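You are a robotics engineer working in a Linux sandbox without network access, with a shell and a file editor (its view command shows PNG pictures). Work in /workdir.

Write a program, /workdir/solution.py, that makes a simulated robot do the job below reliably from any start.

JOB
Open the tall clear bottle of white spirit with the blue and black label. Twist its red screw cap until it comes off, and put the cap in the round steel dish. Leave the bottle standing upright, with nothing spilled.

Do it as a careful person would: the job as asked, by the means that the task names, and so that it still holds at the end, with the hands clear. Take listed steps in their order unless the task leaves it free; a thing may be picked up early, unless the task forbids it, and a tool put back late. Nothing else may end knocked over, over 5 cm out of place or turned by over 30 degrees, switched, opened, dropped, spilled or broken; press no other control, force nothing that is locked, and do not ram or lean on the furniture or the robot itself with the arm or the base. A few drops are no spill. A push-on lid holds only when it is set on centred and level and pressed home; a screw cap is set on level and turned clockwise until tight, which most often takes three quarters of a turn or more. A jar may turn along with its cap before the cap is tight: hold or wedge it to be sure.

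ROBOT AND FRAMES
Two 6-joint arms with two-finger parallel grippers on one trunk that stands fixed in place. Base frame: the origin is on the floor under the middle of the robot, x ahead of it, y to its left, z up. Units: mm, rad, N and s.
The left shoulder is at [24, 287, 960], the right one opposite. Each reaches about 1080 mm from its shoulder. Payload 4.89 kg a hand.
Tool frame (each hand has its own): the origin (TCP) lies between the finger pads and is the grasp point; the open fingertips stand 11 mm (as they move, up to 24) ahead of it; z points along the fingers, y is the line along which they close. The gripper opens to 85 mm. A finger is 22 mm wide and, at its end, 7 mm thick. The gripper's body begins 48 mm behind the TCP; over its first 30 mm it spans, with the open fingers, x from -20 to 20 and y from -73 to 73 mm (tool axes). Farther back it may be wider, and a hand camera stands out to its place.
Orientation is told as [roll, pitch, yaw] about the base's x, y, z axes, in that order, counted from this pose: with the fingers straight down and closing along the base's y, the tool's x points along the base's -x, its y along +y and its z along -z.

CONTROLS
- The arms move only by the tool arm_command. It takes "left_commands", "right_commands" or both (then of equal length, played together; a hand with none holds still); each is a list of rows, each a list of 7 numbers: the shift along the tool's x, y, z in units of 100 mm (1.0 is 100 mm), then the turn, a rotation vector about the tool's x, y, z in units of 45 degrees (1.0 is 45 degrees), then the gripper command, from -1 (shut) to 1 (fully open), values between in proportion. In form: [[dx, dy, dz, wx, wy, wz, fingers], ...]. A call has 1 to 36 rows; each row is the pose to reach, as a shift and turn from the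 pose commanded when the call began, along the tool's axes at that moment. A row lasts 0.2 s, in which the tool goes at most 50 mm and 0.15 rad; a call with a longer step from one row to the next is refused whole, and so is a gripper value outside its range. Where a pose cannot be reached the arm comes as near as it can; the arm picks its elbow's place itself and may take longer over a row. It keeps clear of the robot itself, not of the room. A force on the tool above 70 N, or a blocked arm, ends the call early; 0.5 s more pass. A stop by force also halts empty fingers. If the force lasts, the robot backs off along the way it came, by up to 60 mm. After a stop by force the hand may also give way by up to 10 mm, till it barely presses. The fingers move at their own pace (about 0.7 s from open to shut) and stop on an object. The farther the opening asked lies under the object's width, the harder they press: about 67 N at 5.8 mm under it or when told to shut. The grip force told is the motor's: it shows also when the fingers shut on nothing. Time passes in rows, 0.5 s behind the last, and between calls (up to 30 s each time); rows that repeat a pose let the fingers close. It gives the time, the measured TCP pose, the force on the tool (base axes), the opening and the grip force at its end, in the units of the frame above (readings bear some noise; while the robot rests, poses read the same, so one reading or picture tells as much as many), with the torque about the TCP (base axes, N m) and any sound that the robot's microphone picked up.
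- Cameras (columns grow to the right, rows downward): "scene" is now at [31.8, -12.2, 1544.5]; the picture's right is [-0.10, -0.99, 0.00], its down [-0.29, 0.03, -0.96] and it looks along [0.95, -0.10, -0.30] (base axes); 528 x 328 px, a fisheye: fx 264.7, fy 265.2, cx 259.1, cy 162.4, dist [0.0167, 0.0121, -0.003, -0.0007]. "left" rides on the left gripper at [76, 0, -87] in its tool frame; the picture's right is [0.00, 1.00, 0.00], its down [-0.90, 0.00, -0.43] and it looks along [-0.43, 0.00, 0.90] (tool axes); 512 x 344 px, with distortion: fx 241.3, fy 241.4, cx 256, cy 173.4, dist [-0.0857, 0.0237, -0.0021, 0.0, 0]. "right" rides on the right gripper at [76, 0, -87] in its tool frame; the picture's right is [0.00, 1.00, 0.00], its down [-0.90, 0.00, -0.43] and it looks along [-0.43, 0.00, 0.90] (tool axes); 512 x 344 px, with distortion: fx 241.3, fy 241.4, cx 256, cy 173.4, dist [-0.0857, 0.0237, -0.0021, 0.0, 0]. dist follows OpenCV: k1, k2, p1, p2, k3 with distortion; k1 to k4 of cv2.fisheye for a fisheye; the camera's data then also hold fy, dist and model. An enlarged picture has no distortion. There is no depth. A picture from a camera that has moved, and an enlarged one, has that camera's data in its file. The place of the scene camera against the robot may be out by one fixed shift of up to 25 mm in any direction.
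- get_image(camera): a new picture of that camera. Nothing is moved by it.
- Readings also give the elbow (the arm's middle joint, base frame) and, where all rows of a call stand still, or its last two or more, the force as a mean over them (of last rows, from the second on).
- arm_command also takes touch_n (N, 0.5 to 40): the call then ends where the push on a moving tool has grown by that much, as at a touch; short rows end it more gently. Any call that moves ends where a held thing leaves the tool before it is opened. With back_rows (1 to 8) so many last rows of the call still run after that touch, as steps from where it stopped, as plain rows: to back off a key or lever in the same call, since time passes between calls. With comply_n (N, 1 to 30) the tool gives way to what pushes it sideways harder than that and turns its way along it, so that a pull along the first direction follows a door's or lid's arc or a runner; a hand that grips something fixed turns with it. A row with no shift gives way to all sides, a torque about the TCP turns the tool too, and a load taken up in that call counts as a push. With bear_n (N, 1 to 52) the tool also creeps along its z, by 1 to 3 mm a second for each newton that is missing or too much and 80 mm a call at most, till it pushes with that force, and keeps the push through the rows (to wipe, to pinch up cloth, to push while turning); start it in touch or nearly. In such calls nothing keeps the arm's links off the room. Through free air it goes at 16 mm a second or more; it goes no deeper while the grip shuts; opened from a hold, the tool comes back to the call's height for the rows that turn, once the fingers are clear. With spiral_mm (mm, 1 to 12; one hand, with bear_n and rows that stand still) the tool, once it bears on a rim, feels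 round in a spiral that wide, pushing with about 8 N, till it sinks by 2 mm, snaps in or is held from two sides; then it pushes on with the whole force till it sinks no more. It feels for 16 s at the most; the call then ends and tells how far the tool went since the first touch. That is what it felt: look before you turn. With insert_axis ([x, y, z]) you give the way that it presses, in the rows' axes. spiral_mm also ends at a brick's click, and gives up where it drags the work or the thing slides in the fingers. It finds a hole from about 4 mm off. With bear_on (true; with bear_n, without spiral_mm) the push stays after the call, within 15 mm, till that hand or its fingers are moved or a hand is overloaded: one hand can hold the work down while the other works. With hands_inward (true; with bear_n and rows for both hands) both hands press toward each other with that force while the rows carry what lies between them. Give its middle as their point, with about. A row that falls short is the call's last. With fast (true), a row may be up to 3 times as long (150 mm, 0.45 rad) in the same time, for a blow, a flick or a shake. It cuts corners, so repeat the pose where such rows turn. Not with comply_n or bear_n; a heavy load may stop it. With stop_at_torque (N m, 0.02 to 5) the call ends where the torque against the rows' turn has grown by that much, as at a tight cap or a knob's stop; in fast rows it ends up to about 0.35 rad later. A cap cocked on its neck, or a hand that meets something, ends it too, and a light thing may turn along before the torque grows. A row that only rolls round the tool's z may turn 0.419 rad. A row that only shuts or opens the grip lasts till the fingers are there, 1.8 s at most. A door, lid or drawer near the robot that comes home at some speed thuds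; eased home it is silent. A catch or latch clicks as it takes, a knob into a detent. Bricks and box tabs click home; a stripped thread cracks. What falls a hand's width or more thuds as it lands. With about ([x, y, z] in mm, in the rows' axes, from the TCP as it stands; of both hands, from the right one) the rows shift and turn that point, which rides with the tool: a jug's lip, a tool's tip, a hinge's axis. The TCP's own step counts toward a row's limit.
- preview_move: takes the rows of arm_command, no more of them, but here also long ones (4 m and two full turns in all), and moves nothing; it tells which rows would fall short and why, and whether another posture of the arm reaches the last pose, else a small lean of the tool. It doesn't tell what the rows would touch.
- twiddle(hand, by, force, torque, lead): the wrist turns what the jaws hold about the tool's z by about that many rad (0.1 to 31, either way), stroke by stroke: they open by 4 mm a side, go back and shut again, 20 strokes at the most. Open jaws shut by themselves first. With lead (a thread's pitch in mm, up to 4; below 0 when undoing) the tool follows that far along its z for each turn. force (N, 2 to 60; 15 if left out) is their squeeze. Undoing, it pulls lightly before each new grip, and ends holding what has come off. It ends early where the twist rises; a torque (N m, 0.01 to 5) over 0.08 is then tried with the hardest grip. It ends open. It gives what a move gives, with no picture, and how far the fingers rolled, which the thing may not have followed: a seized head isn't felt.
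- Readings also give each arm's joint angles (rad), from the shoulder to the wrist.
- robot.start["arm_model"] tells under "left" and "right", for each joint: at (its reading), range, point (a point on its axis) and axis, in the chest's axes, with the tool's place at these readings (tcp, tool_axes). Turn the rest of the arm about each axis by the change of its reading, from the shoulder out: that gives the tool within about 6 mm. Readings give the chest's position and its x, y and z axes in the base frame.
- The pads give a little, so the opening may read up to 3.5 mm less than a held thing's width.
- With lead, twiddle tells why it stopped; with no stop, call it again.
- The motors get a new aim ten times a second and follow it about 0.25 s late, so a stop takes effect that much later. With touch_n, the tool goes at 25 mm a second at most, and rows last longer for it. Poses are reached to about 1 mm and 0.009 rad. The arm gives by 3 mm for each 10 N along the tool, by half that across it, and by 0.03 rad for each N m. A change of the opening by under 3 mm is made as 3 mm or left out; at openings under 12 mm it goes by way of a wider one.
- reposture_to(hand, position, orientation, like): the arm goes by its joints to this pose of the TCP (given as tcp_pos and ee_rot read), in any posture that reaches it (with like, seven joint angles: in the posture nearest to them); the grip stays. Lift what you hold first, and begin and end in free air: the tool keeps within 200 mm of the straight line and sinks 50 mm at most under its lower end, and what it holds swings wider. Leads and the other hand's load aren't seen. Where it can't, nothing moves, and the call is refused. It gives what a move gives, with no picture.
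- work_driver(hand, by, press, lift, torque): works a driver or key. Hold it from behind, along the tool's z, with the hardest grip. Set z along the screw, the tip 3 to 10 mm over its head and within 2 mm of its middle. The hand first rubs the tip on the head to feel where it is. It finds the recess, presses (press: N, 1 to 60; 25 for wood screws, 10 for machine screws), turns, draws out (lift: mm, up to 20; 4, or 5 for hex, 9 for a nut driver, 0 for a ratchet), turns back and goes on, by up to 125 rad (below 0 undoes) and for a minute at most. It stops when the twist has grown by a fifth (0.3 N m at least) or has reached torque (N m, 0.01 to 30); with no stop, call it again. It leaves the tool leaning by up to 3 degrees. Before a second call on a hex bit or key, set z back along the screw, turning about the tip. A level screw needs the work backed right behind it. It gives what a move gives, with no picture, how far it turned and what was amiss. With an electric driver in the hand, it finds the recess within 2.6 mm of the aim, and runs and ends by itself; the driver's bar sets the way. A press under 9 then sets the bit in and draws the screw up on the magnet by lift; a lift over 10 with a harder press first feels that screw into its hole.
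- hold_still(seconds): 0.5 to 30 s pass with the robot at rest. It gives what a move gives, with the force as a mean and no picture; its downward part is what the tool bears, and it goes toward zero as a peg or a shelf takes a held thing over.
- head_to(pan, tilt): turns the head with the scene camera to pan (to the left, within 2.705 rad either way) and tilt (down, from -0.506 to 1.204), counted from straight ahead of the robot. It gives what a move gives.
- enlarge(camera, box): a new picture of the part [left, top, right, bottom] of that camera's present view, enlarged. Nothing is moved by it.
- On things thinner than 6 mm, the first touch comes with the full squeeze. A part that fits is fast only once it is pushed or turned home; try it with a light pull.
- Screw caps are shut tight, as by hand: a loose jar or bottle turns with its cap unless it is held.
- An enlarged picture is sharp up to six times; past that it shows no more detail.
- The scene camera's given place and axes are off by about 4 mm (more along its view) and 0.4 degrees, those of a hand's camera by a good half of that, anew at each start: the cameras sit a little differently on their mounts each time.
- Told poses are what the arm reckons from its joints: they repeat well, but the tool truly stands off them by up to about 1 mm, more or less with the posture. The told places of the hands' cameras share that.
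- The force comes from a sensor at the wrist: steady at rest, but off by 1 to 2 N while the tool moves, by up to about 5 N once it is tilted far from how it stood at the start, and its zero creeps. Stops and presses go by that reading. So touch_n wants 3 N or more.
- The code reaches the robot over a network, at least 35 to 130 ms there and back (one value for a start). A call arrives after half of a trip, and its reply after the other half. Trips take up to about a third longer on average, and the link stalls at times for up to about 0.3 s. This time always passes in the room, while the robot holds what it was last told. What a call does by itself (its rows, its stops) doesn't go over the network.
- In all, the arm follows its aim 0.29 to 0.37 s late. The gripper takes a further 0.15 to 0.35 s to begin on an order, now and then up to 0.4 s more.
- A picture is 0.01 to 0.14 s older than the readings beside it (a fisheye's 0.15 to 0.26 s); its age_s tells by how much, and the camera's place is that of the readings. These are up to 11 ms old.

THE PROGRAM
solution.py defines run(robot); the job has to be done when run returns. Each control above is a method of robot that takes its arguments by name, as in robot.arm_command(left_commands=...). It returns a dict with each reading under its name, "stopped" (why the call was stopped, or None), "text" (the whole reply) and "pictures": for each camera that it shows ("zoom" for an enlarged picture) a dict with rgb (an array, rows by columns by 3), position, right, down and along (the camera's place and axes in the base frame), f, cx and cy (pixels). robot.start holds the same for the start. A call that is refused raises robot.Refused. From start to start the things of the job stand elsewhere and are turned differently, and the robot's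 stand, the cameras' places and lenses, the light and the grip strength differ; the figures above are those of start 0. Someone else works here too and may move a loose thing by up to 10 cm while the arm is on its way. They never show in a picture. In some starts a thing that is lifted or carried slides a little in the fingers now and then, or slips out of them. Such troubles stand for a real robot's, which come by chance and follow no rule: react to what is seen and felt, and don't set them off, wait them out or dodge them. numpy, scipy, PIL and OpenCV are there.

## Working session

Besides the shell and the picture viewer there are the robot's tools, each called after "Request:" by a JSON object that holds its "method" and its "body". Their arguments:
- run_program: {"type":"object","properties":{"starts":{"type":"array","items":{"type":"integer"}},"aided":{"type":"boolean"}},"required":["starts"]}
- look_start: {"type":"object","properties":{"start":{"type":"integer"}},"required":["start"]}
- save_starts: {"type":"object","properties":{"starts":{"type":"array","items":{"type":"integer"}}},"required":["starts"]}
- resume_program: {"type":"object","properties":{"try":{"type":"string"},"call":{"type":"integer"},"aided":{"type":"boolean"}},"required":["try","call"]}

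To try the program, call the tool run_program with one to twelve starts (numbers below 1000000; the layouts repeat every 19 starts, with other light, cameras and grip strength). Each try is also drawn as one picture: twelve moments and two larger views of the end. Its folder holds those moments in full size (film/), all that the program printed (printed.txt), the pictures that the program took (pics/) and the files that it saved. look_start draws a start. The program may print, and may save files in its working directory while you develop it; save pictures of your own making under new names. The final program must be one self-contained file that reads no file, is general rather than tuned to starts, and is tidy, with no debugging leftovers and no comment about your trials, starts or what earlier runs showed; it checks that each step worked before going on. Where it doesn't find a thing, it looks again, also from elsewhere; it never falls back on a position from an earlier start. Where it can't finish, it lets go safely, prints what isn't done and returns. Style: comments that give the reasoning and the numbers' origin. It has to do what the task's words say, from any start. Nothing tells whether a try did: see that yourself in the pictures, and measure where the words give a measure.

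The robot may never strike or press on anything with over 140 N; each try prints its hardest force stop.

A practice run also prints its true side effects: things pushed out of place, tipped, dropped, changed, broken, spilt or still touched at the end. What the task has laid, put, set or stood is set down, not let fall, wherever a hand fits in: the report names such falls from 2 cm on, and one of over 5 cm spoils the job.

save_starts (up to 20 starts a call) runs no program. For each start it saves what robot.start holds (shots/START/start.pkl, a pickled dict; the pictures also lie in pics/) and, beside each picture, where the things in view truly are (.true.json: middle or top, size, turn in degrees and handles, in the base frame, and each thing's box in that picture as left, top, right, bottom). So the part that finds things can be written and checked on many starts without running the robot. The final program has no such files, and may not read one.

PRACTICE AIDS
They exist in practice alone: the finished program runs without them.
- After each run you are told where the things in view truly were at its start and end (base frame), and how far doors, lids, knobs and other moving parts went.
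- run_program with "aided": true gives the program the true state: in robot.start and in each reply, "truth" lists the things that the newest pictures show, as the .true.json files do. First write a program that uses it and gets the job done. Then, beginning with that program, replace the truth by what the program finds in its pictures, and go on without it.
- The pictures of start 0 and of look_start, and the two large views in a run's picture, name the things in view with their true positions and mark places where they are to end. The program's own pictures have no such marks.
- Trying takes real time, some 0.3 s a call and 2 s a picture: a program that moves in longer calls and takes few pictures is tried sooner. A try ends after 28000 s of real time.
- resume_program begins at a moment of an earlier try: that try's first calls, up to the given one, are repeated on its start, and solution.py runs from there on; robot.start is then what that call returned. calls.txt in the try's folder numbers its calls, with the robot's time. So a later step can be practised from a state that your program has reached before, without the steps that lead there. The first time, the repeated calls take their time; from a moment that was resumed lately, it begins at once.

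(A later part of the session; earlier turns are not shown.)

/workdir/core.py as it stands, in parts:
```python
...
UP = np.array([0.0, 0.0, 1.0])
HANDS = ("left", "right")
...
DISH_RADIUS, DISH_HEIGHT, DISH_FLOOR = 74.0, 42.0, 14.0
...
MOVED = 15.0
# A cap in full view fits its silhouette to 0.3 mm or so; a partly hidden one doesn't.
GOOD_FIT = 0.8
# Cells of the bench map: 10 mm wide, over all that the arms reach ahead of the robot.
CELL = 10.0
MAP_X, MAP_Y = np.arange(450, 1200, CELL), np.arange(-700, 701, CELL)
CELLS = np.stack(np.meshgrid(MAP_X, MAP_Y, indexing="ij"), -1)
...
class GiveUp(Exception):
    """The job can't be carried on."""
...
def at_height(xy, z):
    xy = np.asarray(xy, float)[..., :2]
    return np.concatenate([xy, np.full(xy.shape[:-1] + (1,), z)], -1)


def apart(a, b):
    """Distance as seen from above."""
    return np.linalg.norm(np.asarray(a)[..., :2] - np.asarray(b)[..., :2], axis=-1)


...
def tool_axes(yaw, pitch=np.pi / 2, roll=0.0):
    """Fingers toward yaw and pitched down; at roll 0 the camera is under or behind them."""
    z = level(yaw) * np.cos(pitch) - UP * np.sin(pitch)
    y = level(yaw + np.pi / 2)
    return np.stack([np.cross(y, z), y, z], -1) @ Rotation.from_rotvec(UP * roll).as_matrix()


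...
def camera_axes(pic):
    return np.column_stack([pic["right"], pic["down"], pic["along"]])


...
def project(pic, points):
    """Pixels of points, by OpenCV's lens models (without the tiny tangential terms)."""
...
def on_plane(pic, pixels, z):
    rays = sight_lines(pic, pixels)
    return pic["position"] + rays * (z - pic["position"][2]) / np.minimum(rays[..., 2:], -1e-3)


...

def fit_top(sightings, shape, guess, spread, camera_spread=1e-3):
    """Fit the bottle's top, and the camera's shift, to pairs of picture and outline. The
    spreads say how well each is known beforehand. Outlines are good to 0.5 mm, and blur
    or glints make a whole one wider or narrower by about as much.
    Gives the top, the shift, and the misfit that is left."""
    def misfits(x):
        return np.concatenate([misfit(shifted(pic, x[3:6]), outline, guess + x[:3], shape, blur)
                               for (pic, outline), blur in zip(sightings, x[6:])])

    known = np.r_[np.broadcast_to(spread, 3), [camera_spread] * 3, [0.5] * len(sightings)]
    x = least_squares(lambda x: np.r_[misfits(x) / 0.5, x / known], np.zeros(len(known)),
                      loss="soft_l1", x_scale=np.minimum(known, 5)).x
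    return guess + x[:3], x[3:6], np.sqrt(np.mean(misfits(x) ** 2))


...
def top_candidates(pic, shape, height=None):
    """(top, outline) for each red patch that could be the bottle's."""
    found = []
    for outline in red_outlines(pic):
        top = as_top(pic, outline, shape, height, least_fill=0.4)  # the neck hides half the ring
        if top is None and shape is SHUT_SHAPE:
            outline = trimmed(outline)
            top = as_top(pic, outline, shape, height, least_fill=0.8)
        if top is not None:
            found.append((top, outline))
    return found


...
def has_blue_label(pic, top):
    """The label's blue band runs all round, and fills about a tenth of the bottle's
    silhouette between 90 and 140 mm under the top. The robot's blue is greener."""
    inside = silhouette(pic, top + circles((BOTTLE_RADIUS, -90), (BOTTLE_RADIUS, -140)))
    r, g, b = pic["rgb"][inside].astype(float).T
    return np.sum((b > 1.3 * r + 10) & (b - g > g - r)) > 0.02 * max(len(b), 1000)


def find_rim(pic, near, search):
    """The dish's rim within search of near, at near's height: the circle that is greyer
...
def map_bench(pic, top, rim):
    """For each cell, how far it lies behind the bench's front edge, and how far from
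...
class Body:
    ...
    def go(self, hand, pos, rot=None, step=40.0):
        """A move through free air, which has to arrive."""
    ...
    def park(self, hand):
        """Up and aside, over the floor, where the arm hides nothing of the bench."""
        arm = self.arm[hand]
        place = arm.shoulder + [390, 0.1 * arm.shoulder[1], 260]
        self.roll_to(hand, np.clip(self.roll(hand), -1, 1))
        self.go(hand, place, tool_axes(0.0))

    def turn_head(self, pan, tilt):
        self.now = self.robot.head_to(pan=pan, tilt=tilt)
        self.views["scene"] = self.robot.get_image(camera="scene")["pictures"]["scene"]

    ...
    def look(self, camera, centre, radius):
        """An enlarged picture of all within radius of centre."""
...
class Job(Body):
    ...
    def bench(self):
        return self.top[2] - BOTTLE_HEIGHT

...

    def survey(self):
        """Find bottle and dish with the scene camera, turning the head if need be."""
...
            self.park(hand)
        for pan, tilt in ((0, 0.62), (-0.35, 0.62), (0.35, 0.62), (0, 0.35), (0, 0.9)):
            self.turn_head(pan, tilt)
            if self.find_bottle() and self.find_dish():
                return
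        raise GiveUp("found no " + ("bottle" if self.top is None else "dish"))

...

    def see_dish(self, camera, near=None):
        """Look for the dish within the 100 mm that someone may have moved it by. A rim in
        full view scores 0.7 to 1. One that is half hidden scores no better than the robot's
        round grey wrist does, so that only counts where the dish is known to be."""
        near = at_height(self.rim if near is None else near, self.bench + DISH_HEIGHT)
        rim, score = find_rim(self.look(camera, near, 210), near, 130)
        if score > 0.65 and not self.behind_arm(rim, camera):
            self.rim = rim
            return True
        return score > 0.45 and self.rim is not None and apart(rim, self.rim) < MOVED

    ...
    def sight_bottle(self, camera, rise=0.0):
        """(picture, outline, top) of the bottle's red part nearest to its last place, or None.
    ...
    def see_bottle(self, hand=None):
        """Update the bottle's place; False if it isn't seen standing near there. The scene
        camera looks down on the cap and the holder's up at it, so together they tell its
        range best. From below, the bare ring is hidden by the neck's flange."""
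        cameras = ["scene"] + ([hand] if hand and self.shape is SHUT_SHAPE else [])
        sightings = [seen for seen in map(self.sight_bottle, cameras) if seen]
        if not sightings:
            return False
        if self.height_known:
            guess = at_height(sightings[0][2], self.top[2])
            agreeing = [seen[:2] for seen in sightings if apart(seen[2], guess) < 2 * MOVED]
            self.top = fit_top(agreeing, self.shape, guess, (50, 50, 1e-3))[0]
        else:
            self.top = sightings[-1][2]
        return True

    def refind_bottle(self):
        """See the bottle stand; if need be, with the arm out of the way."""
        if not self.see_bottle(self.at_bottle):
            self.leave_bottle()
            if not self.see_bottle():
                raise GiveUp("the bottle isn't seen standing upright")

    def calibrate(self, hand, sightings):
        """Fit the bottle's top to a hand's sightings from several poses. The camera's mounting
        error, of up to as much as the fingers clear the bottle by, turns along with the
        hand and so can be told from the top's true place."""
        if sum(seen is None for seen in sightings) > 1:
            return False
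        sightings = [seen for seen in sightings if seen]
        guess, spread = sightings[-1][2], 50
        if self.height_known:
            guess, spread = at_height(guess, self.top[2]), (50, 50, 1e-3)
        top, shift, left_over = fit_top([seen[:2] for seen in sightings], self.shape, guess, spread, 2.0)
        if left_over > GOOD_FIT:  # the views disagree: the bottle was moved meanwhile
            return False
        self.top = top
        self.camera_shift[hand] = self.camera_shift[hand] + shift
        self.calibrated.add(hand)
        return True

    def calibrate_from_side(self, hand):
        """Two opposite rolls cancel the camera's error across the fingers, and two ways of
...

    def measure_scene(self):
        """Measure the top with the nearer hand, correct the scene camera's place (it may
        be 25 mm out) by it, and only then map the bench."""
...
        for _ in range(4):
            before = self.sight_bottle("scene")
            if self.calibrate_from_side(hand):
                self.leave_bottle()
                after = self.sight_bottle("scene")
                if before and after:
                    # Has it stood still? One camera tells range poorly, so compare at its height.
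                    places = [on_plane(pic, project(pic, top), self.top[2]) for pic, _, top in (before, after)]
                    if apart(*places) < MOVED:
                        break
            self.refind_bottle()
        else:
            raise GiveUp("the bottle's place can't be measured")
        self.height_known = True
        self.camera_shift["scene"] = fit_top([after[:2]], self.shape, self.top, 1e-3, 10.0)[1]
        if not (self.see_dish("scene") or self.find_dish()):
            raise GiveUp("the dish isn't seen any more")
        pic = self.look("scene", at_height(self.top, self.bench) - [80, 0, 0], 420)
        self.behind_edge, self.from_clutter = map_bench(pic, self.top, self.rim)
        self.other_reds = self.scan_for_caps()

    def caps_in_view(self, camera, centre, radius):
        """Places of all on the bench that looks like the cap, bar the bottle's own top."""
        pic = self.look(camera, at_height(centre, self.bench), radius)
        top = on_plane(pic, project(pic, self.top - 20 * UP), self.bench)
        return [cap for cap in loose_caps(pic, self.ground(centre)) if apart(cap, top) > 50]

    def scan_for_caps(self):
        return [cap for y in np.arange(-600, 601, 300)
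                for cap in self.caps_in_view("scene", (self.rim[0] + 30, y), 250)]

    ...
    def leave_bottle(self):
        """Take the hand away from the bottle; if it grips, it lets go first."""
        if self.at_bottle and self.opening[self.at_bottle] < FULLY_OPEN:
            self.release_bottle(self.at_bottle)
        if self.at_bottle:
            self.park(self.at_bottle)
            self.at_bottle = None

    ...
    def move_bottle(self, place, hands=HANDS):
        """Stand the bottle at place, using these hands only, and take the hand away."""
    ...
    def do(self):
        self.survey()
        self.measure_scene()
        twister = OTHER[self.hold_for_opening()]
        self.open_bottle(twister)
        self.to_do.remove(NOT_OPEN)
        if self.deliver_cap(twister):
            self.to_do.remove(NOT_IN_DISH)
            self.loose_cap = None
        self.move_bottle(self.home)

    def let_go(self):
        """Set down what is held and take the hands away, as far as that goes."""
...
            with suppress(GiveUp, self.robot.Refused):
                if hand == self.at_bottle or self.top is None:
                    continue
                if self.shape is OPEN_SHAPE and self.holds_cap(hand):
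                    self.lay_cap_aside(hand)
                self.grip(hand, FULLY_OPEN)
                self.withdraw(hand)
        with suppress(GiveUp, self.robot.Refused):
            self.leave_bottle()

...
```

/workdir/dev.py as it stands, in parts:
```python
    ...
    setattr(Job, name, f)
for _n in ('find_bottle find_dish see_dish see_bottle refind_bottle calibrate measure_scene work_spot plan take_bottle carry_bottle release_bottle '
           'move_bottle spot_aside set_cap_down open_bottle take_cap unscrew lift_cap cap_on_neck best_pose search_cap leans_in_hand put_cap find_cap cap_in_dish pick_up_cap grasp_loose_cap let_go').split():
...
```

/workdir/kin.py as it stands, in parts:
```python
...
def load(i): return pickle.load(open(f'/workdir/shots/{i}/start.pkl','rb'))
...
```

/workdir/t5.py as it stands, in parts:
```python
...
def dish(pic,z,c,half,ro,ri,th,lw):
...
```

```bash
cd /workdir && sed -i 's/least_fill=0.8)/least_fill=0.85)/' core.py && python3 - <<'E'
import pickle,numpy as np
D=pickle.load(open('runs/023_start2/dev.pkl','rb'))
for n,cam,p,T,sh in D['pics'][:8:2]+D['pics'][8:10]: print(n,cam,np.round(p['along'],2),round(p['f']),round(p['cx']),round(p['cy']),p['rgb'].shape)
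s=open('core.py').read()
def rep(old,new):
    global s
    assert s.count(old)==1,(s.count(old),old)
    s=s.replace(old,new)
i=s.index("    def survey(self"); j=s.index("    def see_dish(self")
s=s[:i]+'''    def search(self, find, name):
        """Call find with the scene camera, turned one way after the other, and failing that
        with the camera of each hand."""
        for pan, tilt in HEAD_POSES:
            self.turn_head(pan, tilt)
            if find("scene"):
                return
        self.turn_head(*HEAD_POSES[0])
        if not any(self.overlook(hand, find) for hand in HANDS):
            raise GiveUp(f"the {name} isn't found")

    def overlook(self, hand, find):
        """Call find with the hand's camera, from above and in front of the bench."""
        shoulder = self.arm[hand].shoulder
        self.go(hand, shoulder + [470, -0.3 * shoulder[1], 270], tool_axes(0.0, np.pi / 4))
        found = find(hand)
        self.park(hand)
        return found

    def find_bottle(self, camera):
        """A red cap with the blue label under it, first in three wide views, then closely."""
        view = self.view(camera)
        for side in (0, 0.55, -0.55):
            ahead = view["position"] + 1000 * (view["along"] + side * view["right"])
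            for rough, _ in top_candidates(self.look(camera, ahead, 380), SHUT_SHAPE):
                close = self.look(camera, rough - 50 * UP, 150)
                for top, _ in top_candidates(close, SHUT_SHAPE):
                    if has_blue_label(close, top):
                        self.top = top
                        return True
        return False

    def find_dish(self, camera):
        """Search the bench to both sides of the bottle, in overlapping squares."""
        found = []
        for y in np.arange(-600, 601, 300):
            near = np.array([self.top[0] - 50, y, self.bench + DISH_HEIGHT])
            found.append(find_rim(self.look(camera, near, 270), near, 250))
        best_two = sorted(found, key=lambda rim_and_score: -rim_and_score[1])[:2]
        return any(self.see_dish(camera, rim) for rim, _ in best_two)

'''+s[j:]
s=s.replace("self.find_dish()",'self.find_dish("scene")')
rep('''# Cells of the bench map''','''# Pan and tilt of the head: the first has the bench's front half in the middle of the picture.
HEAD_POSES = ((0, 0.62), (-0.35, 0.62), (0.35, 0.62), (0, 0.35), (0, 0.9))
# Cells of the bench map''')
i=s.index("    def refind_bottle(self"); j=s.index("    def calibrate(self")
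s=s[:i]+'''    def refind_bottle(self):
        """See the bottle stand; if need be, with the arm out of the way. Where its top can't
        be made out, the label has to show that it stands where it was left."""
        if not self.see_bottle(self.at_bottle):
            self.leave_bottle()
            if not (self.see_bottle() or has_blue_label(self.look("scene", self.top, 200), self.top)):
                raise GiveUp("the bottle isn't seen standing upright")

'''+s[j:]
i=s.index("    def measure_scene(self"); j=s.index("    def caps_in_view(self")
s=s[:i]+'''    def measure_bottle(self, hand):
        """Measure the top with the hand's camera. Gives the scene camera's sighting of it,
        which is only of use if the bottle stood still meanwhile; None if it has none."""
        for _ in range(4):
            before = self.sight_bottle("scene")
            if self.calibrate_from_side(hand):
                self.leave_bottle()
                after = self.sight_bottle("scene")
                # One picture tells the range poorly, so compare at the top's height.
                places = [on_plane(pic, project(pic, top), self.top[2])
                          for pic, _, top in filter(None, (before, after))]
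                if not places or (len(places) == 2 and apart(*places) < MOVED):
                    self.height_known = True
                    return after
            self.refind_bottle()
        raise GiveUp("the bottle's place can't be measured")

    def survey(self):
        """Find bottle and dish. The scene camera's place may be 25 mm out: it is corrected
        by what the nearer hand measures, and only then is the bench mapped."""
        for hand in HANDS:
            self.park(hand)
        self.search(self.find_bottle, "bottle")
        self.search(self.find_dish, "dish")
        hand = min(HANDS, key=lambda h: apart(self.top, self.arm[h].shoulder))
        seen = self.measure_bottle(hand)
        if seen:
            self.camera_shift["scene"] = fit_top([seen[:2]], self.shape, self.top, FIXED, 10.0)[1]
        elif self.overlook(hand, self.find_dish):
            rim = self.rim
            if self.see_dish("scene"):
                across = camera_axes(self.look("scene", rim, 200)) * [1, 1, 0]
                self.camera_shift["scene"] = (rim - self.rim) @ across
        if not (self.see_dish("scene") or self.find_dish("scene") or self.overlook(hand, self.find_dish)):
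            raise GiveUp("the dish isn't seen any more")
        pic = self.look("scene", at_height(self.top, self.bench) - [80, 0, 0], 420)
        self.behind_edge, self.from_clutter = map_bench(pic, self.top, self.rim)
        self.other_reds = self.scan_for_caps()

'''+s[j:]
rep("        self.measure_scene()\n","")
s=s.replace("camera_spread=1e-3","camera_spread=FIXED").replace("(50, 50, 1e-3)","(50, 50, FIXED)")
rep('''GOOD_FIT = 0.8
''','''GOOD_FIT = 0.8
# The spread of a value that a fit is to leave as it is.
FIXED = 1e-3
''')
rep('''        with suppress(GiveUp, self.robot.Refused):
            self.leave_bottle()
''','''        with suppress(GiveUp, self.robot.Refused):
            self.leave_bottle()
            if self.home is not None:
                self.refind_bottle()
                self.move_bottle(self.home)
        with suppress(GiveUp, self.robot.Refused):
            self.leave_bottle()
''')
rep('''"""Set down what is held and take the hands away, as far as that goes."""''','''"""Set down what is held, put the bottle back and take the hands away, as far as that goes."""''')
open('core.py','w').write(s)
E
sed -i 's/calibrate measure_scene/calibrate survey/; s/in (.calibrate., .measure_scene.)/in ("calibrate", "survey")/' dev.py; sed -i 's/measure_scene/survey/g' hook_move.py
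cat > hook_blind.py <<'E'

# ---- test hook: the scene camera can't make out the top near the bottle's own place
_tc = top_candidates
_h = []
def top_candidates(pic, shape, height=None):
    C = _tc(pic, shape, height)
    if pic['position'][2] > 1450:
        if not _h:
            y = _J[0].robot.start['truth']; y = y['things'] if isinstance(y, dict) else y
            _h.append(np.array([t for t in y if t['name'] == 'white spirit bottle'][0]['centre']))
        if apart(_T.get('white spirit bottle', {'centre': _h[0]})['centre'], _h[0]) < 60: return []
    return C
E
cat core.py dev.py hook_blind.py > solution.py; python3 -c "import solution"; rm -f log.txt; rm -rf runs/019_* runs/020_*
```

```text
5 scene [ 0.81  0.   -0.58] 632 263 264 (528, 528, 3)
7 scene [ 0.81  0.   -0.58] 834 -260 218 (528, 528, 3)
9 scene [ 0.81  0.   -0.58] 968 262 216 (528, 528, 3)
11 scene [ 0.81  0.   -0.58] 838 786 220 (528, 528, 3)
13 scene [ 0.81  0.   -0.58] 1543 342 492 (528, 528, 3)
15 left [ 0.13 -0.95 -0.28] 667 142 304 (346, 512, 3)
```

Request:
{"method": "run_program", "body": {"starts": [0,2,4,12,17], "aided": true}}

```text
start 0: the program ran to its end; ended at 136 s after 139 calls; force stops 0; side effects: none; picture: runs/024_start0/film.png
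truly, at the start (base frame, mm): white spirit bottle middle [766.0, -44.0, 921.0], turned 141.0 degrees; steel parts dish middle [825.0, -230.0, 821.0], turned 71.0 degrees; lid middle [766.0, -44.0, 1035.0], turned 141.0 degrees
truly, at the end (base frame, mm): white spirit bottle middle [767.0, -44.0, 921.0], turned 141.0 degrees; steel parts dish middle [825.0, -230.0, 821.0], turned 71.0 degrees
truly, parts that move: spare bar clamp pad slides from -3 (shut) to 28 (open) mm: 0 at the start, 0 to 0 on the way, 0 at the end; spare bar clamp jaw slides from 30 (shut) to 325 (open) mm: 60 at the start, 60 to 60 on the way, 60 at the end; bar clamp screw handle turns from -432 (shut) to 4032 (open) degrees: 0 at the start, 0 to 0 on the way, 0 at the end; spare bar clamp clutch lever turns from 0 (shut) to 14 (open) degrees: -0 at the start, -0 to -0 on the way, -0 at the end; bar clamp pad slides from -3 (shut) to 28 (open) mm: 0 at the start, 0 to 0 on the way, 0 at the end; bar clamp clutch lever turns from 0 (shut) to 14 (open) degrees: -0 at the start, -0 to -0 on the way, -0 at the end; bar clamp jaw slides from 30 (shut) to 325 (open) mm: 122.5 at the start, 122.5 to 122.5 on the way, 122.5 at the end
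Done: the cap is in the dish, and the open bottle stands in its place.

start 2: the program ran to its end; ended at 195 s after 186 calls; force stops 0; side effects: none; picture: runs/024_start2/film.png
truly, at the start (base frame, mm): white spirit bottle middle [920.0, 48.0, 921.0], turned 71.0 degrees; steel parts dish middle [865.0, -221.0, 821.0], turned 180.0 degrees
truly, at the end (base frame, mm): white spirit bottle middle [918.0, 48.0, 921.0], turned 78.0 degrees; steel parts dish middle [865.0, -221.0, 821.0], turned 180.0 degrees
truly, parts that move: spare bar clamp screw handle turns from -432 (shut) to 4032 (open) degrees: 0 at the start, 0 to 0 on the way, 0 at the end; spare bar clamp pad slides from -3 (shut) to 28 (open) mm: 0 at the start, 0 to 0 on the way, 0 at the end; spare bar clamp clutch lever turns from 0 (shut) to 14 (open) degrees: -0 at the start, -0 to -0 on the way, -0 at the end; spare bar clamp jaw slides from 30 (shut) to 325 (open) mm: 60 at the start, 60 to 60 on the way, 60 at the end; bar clamp screw handle turns from -432 (shut) to 4032 (open) degrees: 0 at the start, 0 to 0 on the way, 0 at the end; caliper power button slides from 0 (shut) to 1 (open) mm: -0 at the start, -0 to -0 on the way, -0 at the end; caliper zero button slides from 0 (shut) to 1 (open) mm: -0 at the start, -0 to -0 on the way, -0 at the end; caliper slider slides from 0 (shut) to 150 (open) mm: 0 at the start, 0 to 0 on the way, 0 at the end
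Done: the cap is in the dish, and the open bottle stands in its place.

start 4: the program ran to its end; ended at 236 s after 239 calls; force stops 0; side effects: none; picture: runs/024_start4/film.png
truly, at the start (base frame, mm): white spirit bottle middle [909.0, -102.0, 921.0], turned -167.0 degrees; steel parts dish middle [748.0, 32.0, 821.0], turned 21.0 degrees
truly, at the end (base frame, mm): white spirit bottle middle [907.0, -98.0, 921.0], turned -174.0 degrees; steel parts dish middle [748.0, 32.0, 821.0], turned 21.0 degrees
truly, parts that move: bar clamp screw handle turns from -432 (shut) to 4032 (open) degrees: 0 at the start, 0 to 0 on the way, 0 at the end; bar clamp pad slides from -3 (shut) to 28 (open) mm: 0 at the start, 0 to 0 on the way, 0 at the end; spare bar clamp pad slides from -3 (shut) to 28 (open) mm: 0 at the start, 0 to 0 on the way, 0 at the end; spare bar clamp jaw slides from 30 (shut) to 325 (open) mm: 60 at the start, 60 to 60 on the way, 60 at the end; spare bar clamp clutch lever turns from 0 (shut) to 14 (open) degrees: -0 at the start, -0 to -0 on the way, -0 at the end; spare bar clamp screw handle turns from -432 (shut) to 4032 (open) degrees: 0 at the start, 0 to 0 on the way, 0 at the end; bar clamp jaw slides from 30 (shut) to 325 (open) mm: 122.5 at the start, 122.5 to 122.5 on the way, 122.5 at the end; bar clamp clutch lever turns from 0 (shut) to 14 (open) degrees: -0 at the start, -0 to -0 on the way, -0 at the end
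Done: the cap is in the dish, and the open bottle stands in its place.

start 12: the program ran to its end; ended at 524 s after 717 calls; force stops 0; side effects: spirit was pushed out of place; picture: runs/024_start12/film.png
truly, at the start (base frame, mm): white spirit bottle middle [905.0, -140.0, 921.0], turned -28.0 degrees; steel parts dish middle [889.0, -462.0, 821.0], turned 18.0 degrees
truly, at the end (base frame, mm): white spirit bottle middle [763.0, -238.0, 921.0], turned 125.0 degrees; steel parts dish middle [889.0, -462.0, 821.0], turned 18.0 degrees; lid middle [763.0, -238.0, 1035.0], turned 125.0 degrees
truly, parts that move: spare bar clamp pad slides from -3 (shut) to 28 (open) mm: 0 at the start, 0 to 0 on the way, 0 at the end; spare bar clamp jaw slides from 30 (shut) to 325 (open) mm: 60 at the start, 60 to 60 on the way, 60 at the end; spare bar clamp clutch lever turns from 0 (shut) to 14 (open) degrees: -0 at the start, -0 to -0 on the way, -0 at the end; spare bar clamp screw handle turns from -432 (shut) to 4032 (open) degrees: 0 at the start, 0 to 0 on the way, 0 at the end; bar clamp screw handle turns from -432 (shut) to 4032 (open) degrees: 0 at the start, 0 to 0 on the way, 0 at the end; bar clamp pad slides from -3 (shut) to 28 (open) mm: 0 at the start, 0 to 0 on the way, 0 at the end; bar clamp clutch lever turns from 0 (shut) to 14 (open) degrees: -0 at the start, -0 to -0 on the way, -0 at the end; bar clamp jaw slides from 30 (shut) to 325 (open) mm: 122.5 at the start, 122.5 to 122.5 on the way, 122.5 at the end
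Not done: the bottle isn't open; the cap isn't in the dish; got no hold of the bottle; the bottle isn't back in its place.

start 17: the program ran to its end; ended at 417 s after 650 calls; force stops 0; side effects: spirit was pushed out of place; picture: runs/024_start17/film.png
truly, at the start (base frame, mm): white spirit bottle middle [980.0, 82.0, 921.0], turned 1.0 degrees; steel parts dish middle [853.0, -387.0, 821.0], turned 86.0 degrees
truly, at the end (base frame, mm): white spirit bottle middle [842.0, -201.0, 921.0], turned -28.0 degrees; steel parts dish middle [853.0, -387.0, 821.0], turned 86.0 degrees
truly, parts that move: spare bar clamp pad slides from -3 (shut) to 28 (open) mm: 0 at the start, 0 to 0 on the way, 0 at the end; spare bar clamp screw handle turns from -432 (shut) to 4032 (open) degrees: 0 at the start, 0 to 0 on the way, 0 at the end; spare bar clamp clutch lever turns from 0 (shut) to 14 (open) degrees: -0 at the start, -0 to -0 on the way, -0 at the end; spare bar clamp jaw slides from 30 (shut) to 325 (open) mm: 60 at the start, 60 to 60 on the way, 60 at the end; bar clamp screw handle turns from -432 (shut) to 4032 (open) degrees: 0 at the start, 0 to 0 on the way, 0 at the end; caliper power button slides from 0 (shut) to 1 (open) mm: -0 at the start, -0 to -0 on the way, -0 at the end; caliper zero button slides from 0 (shut) to 1 (open) mm: -0 at the start, -0 to -0 on the way, -0 at the end; caliper slider slides from 0 (shut) to 150 (open) mm: 0 at the start, 0 to 0 on the way, 0 at the end
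Not done: the bottle isn't open; the cap isn't in the dish; got no hold of the bottle; the bottle isn't back in its place.
```

```bash
cd /workdir; ls; wc -l core.py; sed -n 1,330p core.py
```

```text
base_aided.py
core.py
core_v1.py
core_v2.py
core_v3.py
dev.py
hook_blind.py
hook_drop.py
hook_move.py
hook_slip.py
kin.py
lg.sh
m.png
m0.png
m1.png
mont.py
pics
runs
shots
side.pkl
sight.pkl
sm.py
solution.py
start0
t1.py
t10.py
t11.py
t12.py
t13.py
t14.py
t15.py
t16.py
t17.py
t18.py
t19.py
t2.py
t3.py
t4.py
t5.py
t6.py
t7.py
t8.py
t9.py
zp.py
1269 core.py
"""Unscrew the red cap of the white spirit bottle and put it in the steel dish.

One hand (the holder) takes the bottle from the side. The other (the twister)
takes the cap from above, unscrews it and sets it down in the dish. Fingers that
point down reach less far than level ones, so a far bottle is first brought to a
free spot on the bench, and afterwards put back where it stood.

Lengths are in mm, angles in rad, places in the base frame.
"""
from contextlib import suppress

import cv2
import numpy as np
from scipy import ndimage, sparse
from scipy.optimize import least_squares
from scipy.sparse.csgraph import dijkstra
from scipy.spatial.transform import Rotation

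UP = np.array([0.0, 0.0, 1.0])
HANDS = ("left", "right")
OTHER = {"left": "right", "right": "left"}
ANGLES = np.linspace(0, 2 * np.pi, 48, endpoint=False)
CIRCLE = np.column_stack([np.cos(ANGLES), np.sin(ANGLES), 0 * ANGLES])

# Measured sizes of the things. The bottle's place is told by its "top": the middle
# of the shut cap's upper face. The bench's height follows from it.
BOTTLE_RADIUS, BOTTLE_HEIGHT = 38.0, 246.0
CAP_WIDTH, CAP_HEIGHT, THREAD_PITCH = 35.0, 22.0, 3.0
DISH_RADIUS, DISH_HEIGHT, DISH_FLOOR = 74.0, 42.0, 14.0

# The holder's fingers point 20 degrees down, which gives the longest reach. They grip the
# straight wall above the centre of gravity, high enough for the wrist to clear the dish.
HOLD_PITCH, HOLD_HEIGHT = np.radians(20), 133.0
# The thin bottle yields once it is vented, and creases at about 64 mm. Jaws set to
# 66 mm can't get there, and still press with some 25 N against the cap's 0.9 N m.
HOLD_OPENING = 66.0
# So low a carry that a bottle which slips out simply stands on the bench again.
CARRY_HEIGHT = 12.0
# Around the cap the fingertips stand 23 mm ahead of the TCP: with the TCP 4 mm over
# the cap they end just above its lower edge, so the cap meets the dish first.
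CAP_GRIP = CAP_HEIGHT + 4.0
# TCP over the bottle's top, at which a held cap clears the neck by 20 mm.
OVER_TOP = 45.0
FULLY_OPEN, LOOSE_ROUND_CAP = 85.0, 55.0
# Roll of the twister's wrist as it takes the cap: 0.2 rad inside the range that twiddle uses.
WOUND_UP = 2.4
# The arm is never planned straighter than this much short of its full length.
MIN_SLACK = 5.0
# More than any measuring error: a thing that is off by this much has been moved.
MOVED = 15.0
# A cap in full view fits its silhouette to 0.3 mm or so; a partly hidden one doesn't.
GOOD_FIT = 0.8
# The spread of a value that a fit is to leave as it is.
FIXED = 1e-3
# Pan and tilt of the head: the first has the bench's front half in the middle of the picture.
HEAD_POSES = ((0, 0.62), (-0.35, 0.62), (0.35, 0.62), (0, 0.35), (0, 0.9))
# Cells of the bench map: 10 mm wide, over all that the arms reach ahead of the robot.
CELL = 10.0
MAP_X, MAP_Y = np.arange(450, 1200, CELL), np.arange(-700, 701, CELL)
CELLS = np.stack(np.meshgrid(MAP_X, MAP_Y, indexing="ij"), -1)

NOT_OPEN, NOT_IN_DISH = "the bottle isn't open", "the cap isn't in the dish"


class GiveUp(Exception):
    """The job can't be carried on."""


# ---------------------------------------------------------------- geometry

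def circles(*radius_and_height):
    return np.vstack([CIRCLE * radius + UP * height for radius, height in radius_and_height])


# The red parts, from the bottle's top: cap with tamper ring, and the ring that stays behind.
SHUT_SHAPE = circles((15.8, 0), (17.0, -2), (17.0, -27.5))
OPEN_SHAPE = circles((17.0, -23), (17.0, -27.5))


def at_height(xy, z):
    xy = np.asarray(xy, float)[..., :2]
    return np.concatenate([xy, np.full(xy.shape[:-1] + (1,), z)], -1)


def apart(a, b):
    """Distance as seen from above."""
    return np.linalg.norm(np.asarray(a)[..., :2] - np.asarray(b)[..., :2], axis=-1)


def level(yaw):
    return np.stack([np.cos(yaw), np.sin(yaw), 0.0 * yaw], -1)


def tool_axes(yaw, pitch=np.pi / 2, roll=0.0):
    """Fingers toward yaw and pitched down; at roll 0 the camera is under or behind them."""
    z = level(yaw) * np.cos(pitch) - UP * np.sin(pitch)
    y = level(yaw + np.pi / 2)
    return np.stack([np.cross(y, z), y, z], -1) @ Rotation.from_rotvec(UP * roll).as_matrix()


def clearance(balls, others):
    """Least gap between two sets of balls, each [..., ball, (x, y, z, radius)]."""
    a, b = balls[..., :, None, :], others[..., None, :, :]
    gaps = np.linalg.norm(a[..., :3] - b[..., :3], axis=-1) - a[..., 3] - b[..., 3]
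    return gaps.min(axis=(-2, -1))


def as_balls(centres_and_radii):
    return np.stack([np.concatenate([c, np.full(c.shape[:-1] + (1,), r)], -1)
                     for c, r in centres_and_radii], -2)


def bottle_balls(top):
    return as_balls([(top - UP * depth, radius)
                     for depth, radius in ((15, 20), (85, 40), (135, 40), (190, 40))])


class Arm:
    """Reach and bulk of one arm, from the robot's own arm model. Takes arrays of places."""

    # Balls round fingers, knuckles, body, camera and cable box (tool frame, and radius).
    HAND = ((0, 0, 0, 35), (0, 50, -45, 28), (0, -50, -45, 28), (0, 0, -80, 45),
            (0, 0, -130, 45), (0, 0, -185, 45), (76, 0, -100, 30), (-50, 0, -95, 25))

    def __init__(self, start, hand):
        model = start["arm_model"][hand]
        point, axis = np.array(model["point"]), np.array(model["axis"])
        to_tcp, fingers = np.array(model["tcp"]) - point[5], np.array(model["tool_axes"][2])
        self.shoulder = np.array(start["chest position"]) + at_height(point[0], point[1][2])
        self.length = sum(np.linalg.norm(np.cross(point[j] - point[i], axis[1]))
                          for i, j in ((1, 3), (3, 4)))
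        self.side_offset = (point[5] - point[0]) @ axis[1]
        self.hand_length = to_tcp @ fingers
        self.wrist_link = abs(to_tcp @ axis[5])
        self.roll_sign = np.sign(axis[6] @ fingers)

    def bearing(self, place):
        return np.arctan2(place[..., 1] - self.shoulder[1], place[..., 0] - self.shoulder[0])

    def heading(self, wrist):
        """Yaw of the plane that the arm bends in; the wrist lies beside that plane."""
        return self.bearing(wrist) - np.arcsin(self.side_offset / apart(wrist, self.shoulder))

    def wrist_joints(self, pos, rot):
        last = pos - self.hand_length * rot[..., 2]
        across = level(self.heading(last) + np.pi / 2)
        link = np.cross(rot[..., 2], across)
        middle = last - self.wrist_link * link / np.linalg.norm(link, axis=-1, keepdims=True)
        return middle - self.side_offset * across, middle, last

    def slack(self, pos, rot):
        """By how much the arm stays short of being stretched straight."""
        first = self.wrist_joints(pos, rot)[0]
        return self.length - np.linalg.norm(first - self.shoulder, axis=-1)

    def within_reach(self, pos, rot):
        """The place itself, or else drawn level toward the shoulder until it is reached."""
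        while self.slack(pos, rot) < MIN_SLACK and apart(pos, self.shoulder) > 400:
            pos = pos - 5 * level(self.bearing(pos))
        return pos

    def balls(self, pos, rot):
        joints = self.wrist_joints(pos, rot)
        inward = self.shoulder - joints[0]
        forearm = joints[0] + 100 * inward / np.linalg.norm(inward, axis=-1, keepdims=True)
        return as_balls([(pos + rot @ ball[:3], ball[3]) for ball in self.HAND]
                        + [(joint, 55) for joint in (*joints, forearm)])


# ---------------------------------------------------------------- pictures

def camera_axes(pic):
    return np.column_stack([pic["right"], pic["down"], pic["along"]])


def shifted(pic, shift):
    """The picture with its camera's place corrected along the camera's own axes."""
    return {**pic, "position": pic["position"] + camera_axes(pic) @ shift}


def project(pic, points):
    """Pixels of points, by OpenCV's lens models (without the tiny tangential terms)."""
    x, y, z = np.moveaxis((points - pic["position"]) @ camera_axes(pic), -1, 0)
    k = pic.get("dist", np.zeros(4))
    if pic.get("model") == "fisheye":
        off_axis = np.hypot(x, y) + 1e-9
        angle = np.arctan2(off_axis, z)
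        scale = angle * np.polyval([*k[3::-1], 1], angle ** 2) / off_axis
    else:
        z = np.maximum(z, 1.0)
        scale = np.polyval([k[1], k[0], 1], (x * x + y * y) / (z * z)) / z
    return np.stack([pic["cx"] + pic["f"] * x * scale,
                     pic["cy"] + pic.get("fy", pic["f"]) * y * scale], -1)


def sight_lines(pic, pixels):
    """Directions through pixels of an enlarged picture, which has no distortion."""
    rays = at_height((pixels - [pic["cx"], pic["cy"]]) / pic["f"], 1.0) @ camera_axes(pic).T
    return rays / np.linalg.norm(rays, axis=-1, keepdims=True)


def on_plane(pic, pixels, z):
    rays = sight_lines(pic, pixels)
    return pic["position"] + rays * (z - pic["position"][2]) / np.minimum(rays[..., 2:], -1e-3)


def from_above(pic, xs, ys, z):
    """The level plane at height z as a map, with rows along xs and columns along ys."""
    pixels = project(pic, at_height(np.stack(np.meshgrid(xs, ys, indexing="ij"), -1), z))
    smooth = cv2.GaussianBlur(pic["rgb"].astype(np.float32), (0, 0), 1.0)
    return cv2.remap(smooth, pixels.astype(np.float32), None, cv2.INTER_LINEAR)


def warmth(rgb):
    """About 0.4 on the orange bench, and under 0.2 on steel and on the floor."""
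    return (rgb[..., 0] - rgb[..., 2]) / (rgb[..., 0] + rgb[..., 2] + 20)


def red_outlines(pic):
    """Outlines of pure red patches. Red has as little green as blue, unlike orange wood:
    this measure is about 0.6 on the cap and under 0.2 on wood, so the cut lies between."""
    r, g, b = np.moveaxis(cv2.GaussianBlur(pic["rgb"].astype(np.float32), (0, 0), 0.8), -1, 0)
    red = ((r - np.maximum(g, b) - np.abs(g - b)) / (r + 20) > 0.3).astype(np.uint8)
    red = cv2.morphologyEx(red, cv2.MORPH_CLOSE, np.ones((7, 7), np.uint8))  # bridge highlights
    found = cv2.findContours(red, cv2.RETR_EXTERNAL, cv2.CHAIN_APPROX_NONE)[0]
    return [outline[:, 0].astype(float) for outline in found if len(outline) > 30]


def misfit(pic, outline, top, shape, blur):
    """How far (mm) the shape's silhouette, widened by blur, overshoots the outline all round.
    One side hardly counts. Seen from well above, that is the upper one: a glint may
    whiten the cap's face, and the neck hides the ring's far side. Else it is the lower
    one, which is seen through the neck's flange."""
    ways, sight = CIRCLE[::3, :2], top - pic["position"]
    from_high = sight[2] < -0.35 * np.linalg.norm(sight)
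    unsure = project(pic, top + (20 if from_high else -20) * UP) - project(pic, top)
    weight = np.where(ways @ unsure > 0.3 * np.linalg.norm(unsure), 0.04, 1.0)
    over = (project(pic, top + shape) @ ways.T).max(0) - (outline @ ways.T).max(0) - 0.5
    return weight * (over * (sight @ pic["along"]) / pic["f"] + blur)


def fit_top(sightings, shape, guess, spread, camera_spread=FIXED):
    """Fit the bottle's top, and the camera's shift, to pairs of picture and outline. The
    spreads say how well each is known beforehand. Outlines are good to 0.5 mm, and blur
    or glints make a whole one wider or narrower by about as much.
    Gives the top, the shift, and the misfit that is left."""
    def misfits(x):
        return np.concatenate([misfit(shifted(pic, x[3:6]), outline, guess + x[:3], shape, blur)
                               for (pic, outline), blur in zip(sightings, x[6:])])

    known = np.r_[np.broadcast_to(spread, 3), [camera_spread] * 3, [0.5] * len(sightings)]
    x = least_squares(lambda x: np.r_[misfits(x) / 0.5, x / known], np.zeros(len(known)),
                      loss="soft_l1", x_scale=np.minimum(known, 5)).x
    return guess + x[:3], x[3:6], np.sqrt(np.mean(misfits(x) ** 2))


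def hull_area(pixels):
    return cv2.contourArea(cv2.convexHull(pixels.astype(np.float32)))


def trimmed(outline):
    """The outline without offshoots under 0.7 times as thick as its body. A red pencil or the
    like makes those when it lies behind the cap."""
    corner = outline.min(0) - 2
    mask = np.zeros((np.ptp(outline, axis=0) + 5).astype(int)[::-1], np.uint8)
    depth = ndimage.distance_transform_edt(cv2.fillPoly(mask, [(outline - corner).astype(np.int32)], 1))
    body = ndimage.distance_transform_edt(depth < 0.7 * depth.max()) < 0.75 * depth.max()
    return np.argwhere(body & (mask > 0))[:, ::-1] + corner


def as_top(pic, outline, shape, height, least_fill):
    """The bottle's top, if the patch has the shape's form and fills a fair part of it; else
    None. The patch's width tells its range; with a height given, its place must agree."""
    width = np.ptp(outline[:, 0]) + 1
    ray = sight_lines(pic, (outline.min(0) + outline.max(0)) / 2)
    guess = pic["position"] + ray * CAP_WIDTH * pic["f"] / width - UP * shape[:, 2].mean()
    if height is not None:
        if abs(guess[2] - height) > 0.2 * np.linalg.norm(guess - pic["position"]):
            return None
        guess = at_height(guess, height)
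    spread = (500, 500, 500 if height is None else 1.0)
    top, _, left_over = fit_top([(pic, outline)], shape, guess, spread)
    fill = hull_area(outline) / hull_area(project(pic, top + shape))
    fits = left_over < GOOD_FIT and least_fill < fill < 1.3 and (height is None or abs(top[2] - height) < 8)
    return top if fits else None


def top_candidates(pic, shape, height=None):
    """(top, outline) for each red patch that could be the bottle's."""
    found = []
    for outline in red_outlines(pic):
        top = as_top(pic, outline, shape, height, least_fill=0.4)  # the neck hides half the ring
        if top is None and shape is SHUT_SHAPE:
            outline = trimmed(outline)
            top = as_top(pic, outline, shape, height, least_fill=0.85)
        if top is not None:
            found.append((top, outline))
    return found


def silhouette(pic, points):
    mask = np.zeros(pic["rgb"].shape[:2], np.uint8)
    return cv2.fillConvexPoly(mask, cv2.convexHull(project(pic, points).astype(np.int32)), 1) > 0


def has_blue_label(pic, top):
    """The label's blue band runs all round, and fills about a tenth of the bottle's
    silhouette between 90 and 140 mm under the top. The robot's blue is greener."""
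    inside = silhouette(pic, top + circles((BOTTLE_RADIUS, -90), (BOTTLE_RADIUS, -140)))
    r, g, b = pic["rgb"][inside].astype(float).T
    return np.sum((b > 1.3 * r + 10) & (b - g > g - r)) > 0.02 * max(len(b), 1000)


def find_rim(pic, near, search):
    """The dish's rim within search of near, at near's height: the circle that is greyer
    just inside than just outside all the way round. Gives its middle and the share of
    the circle that agrees. Polished steel mirrors the bench, so colour alone won't do."""
    step, border = 3.0, 30
    offsets = np.arange(-search - step * border, search + step * border, step)
    xs, ys = near[0] + offsets, near[1] + offsets
    warm = cv2.GaussianBlur(warmth(from_above(pic, xs, ys, near[2])), (0, 0), 0.6)
    size = len(offsets) - 2 * border

    def around(radius, way):
        i, j = np.round(way[:2] * radius / step).astype(int) + border
        return warm[i:i + size, j:j + size]

    votes = [np.clip((around(DISH_RADIUS + 7, way) - around(DISH_RADIUS - 6, way)) / 0.08, -1, 1)
             for way in CIRCLE]
    score = cv2.GaussianBlur(np.mean(votes, 0), (0, 0), 0.8)
```

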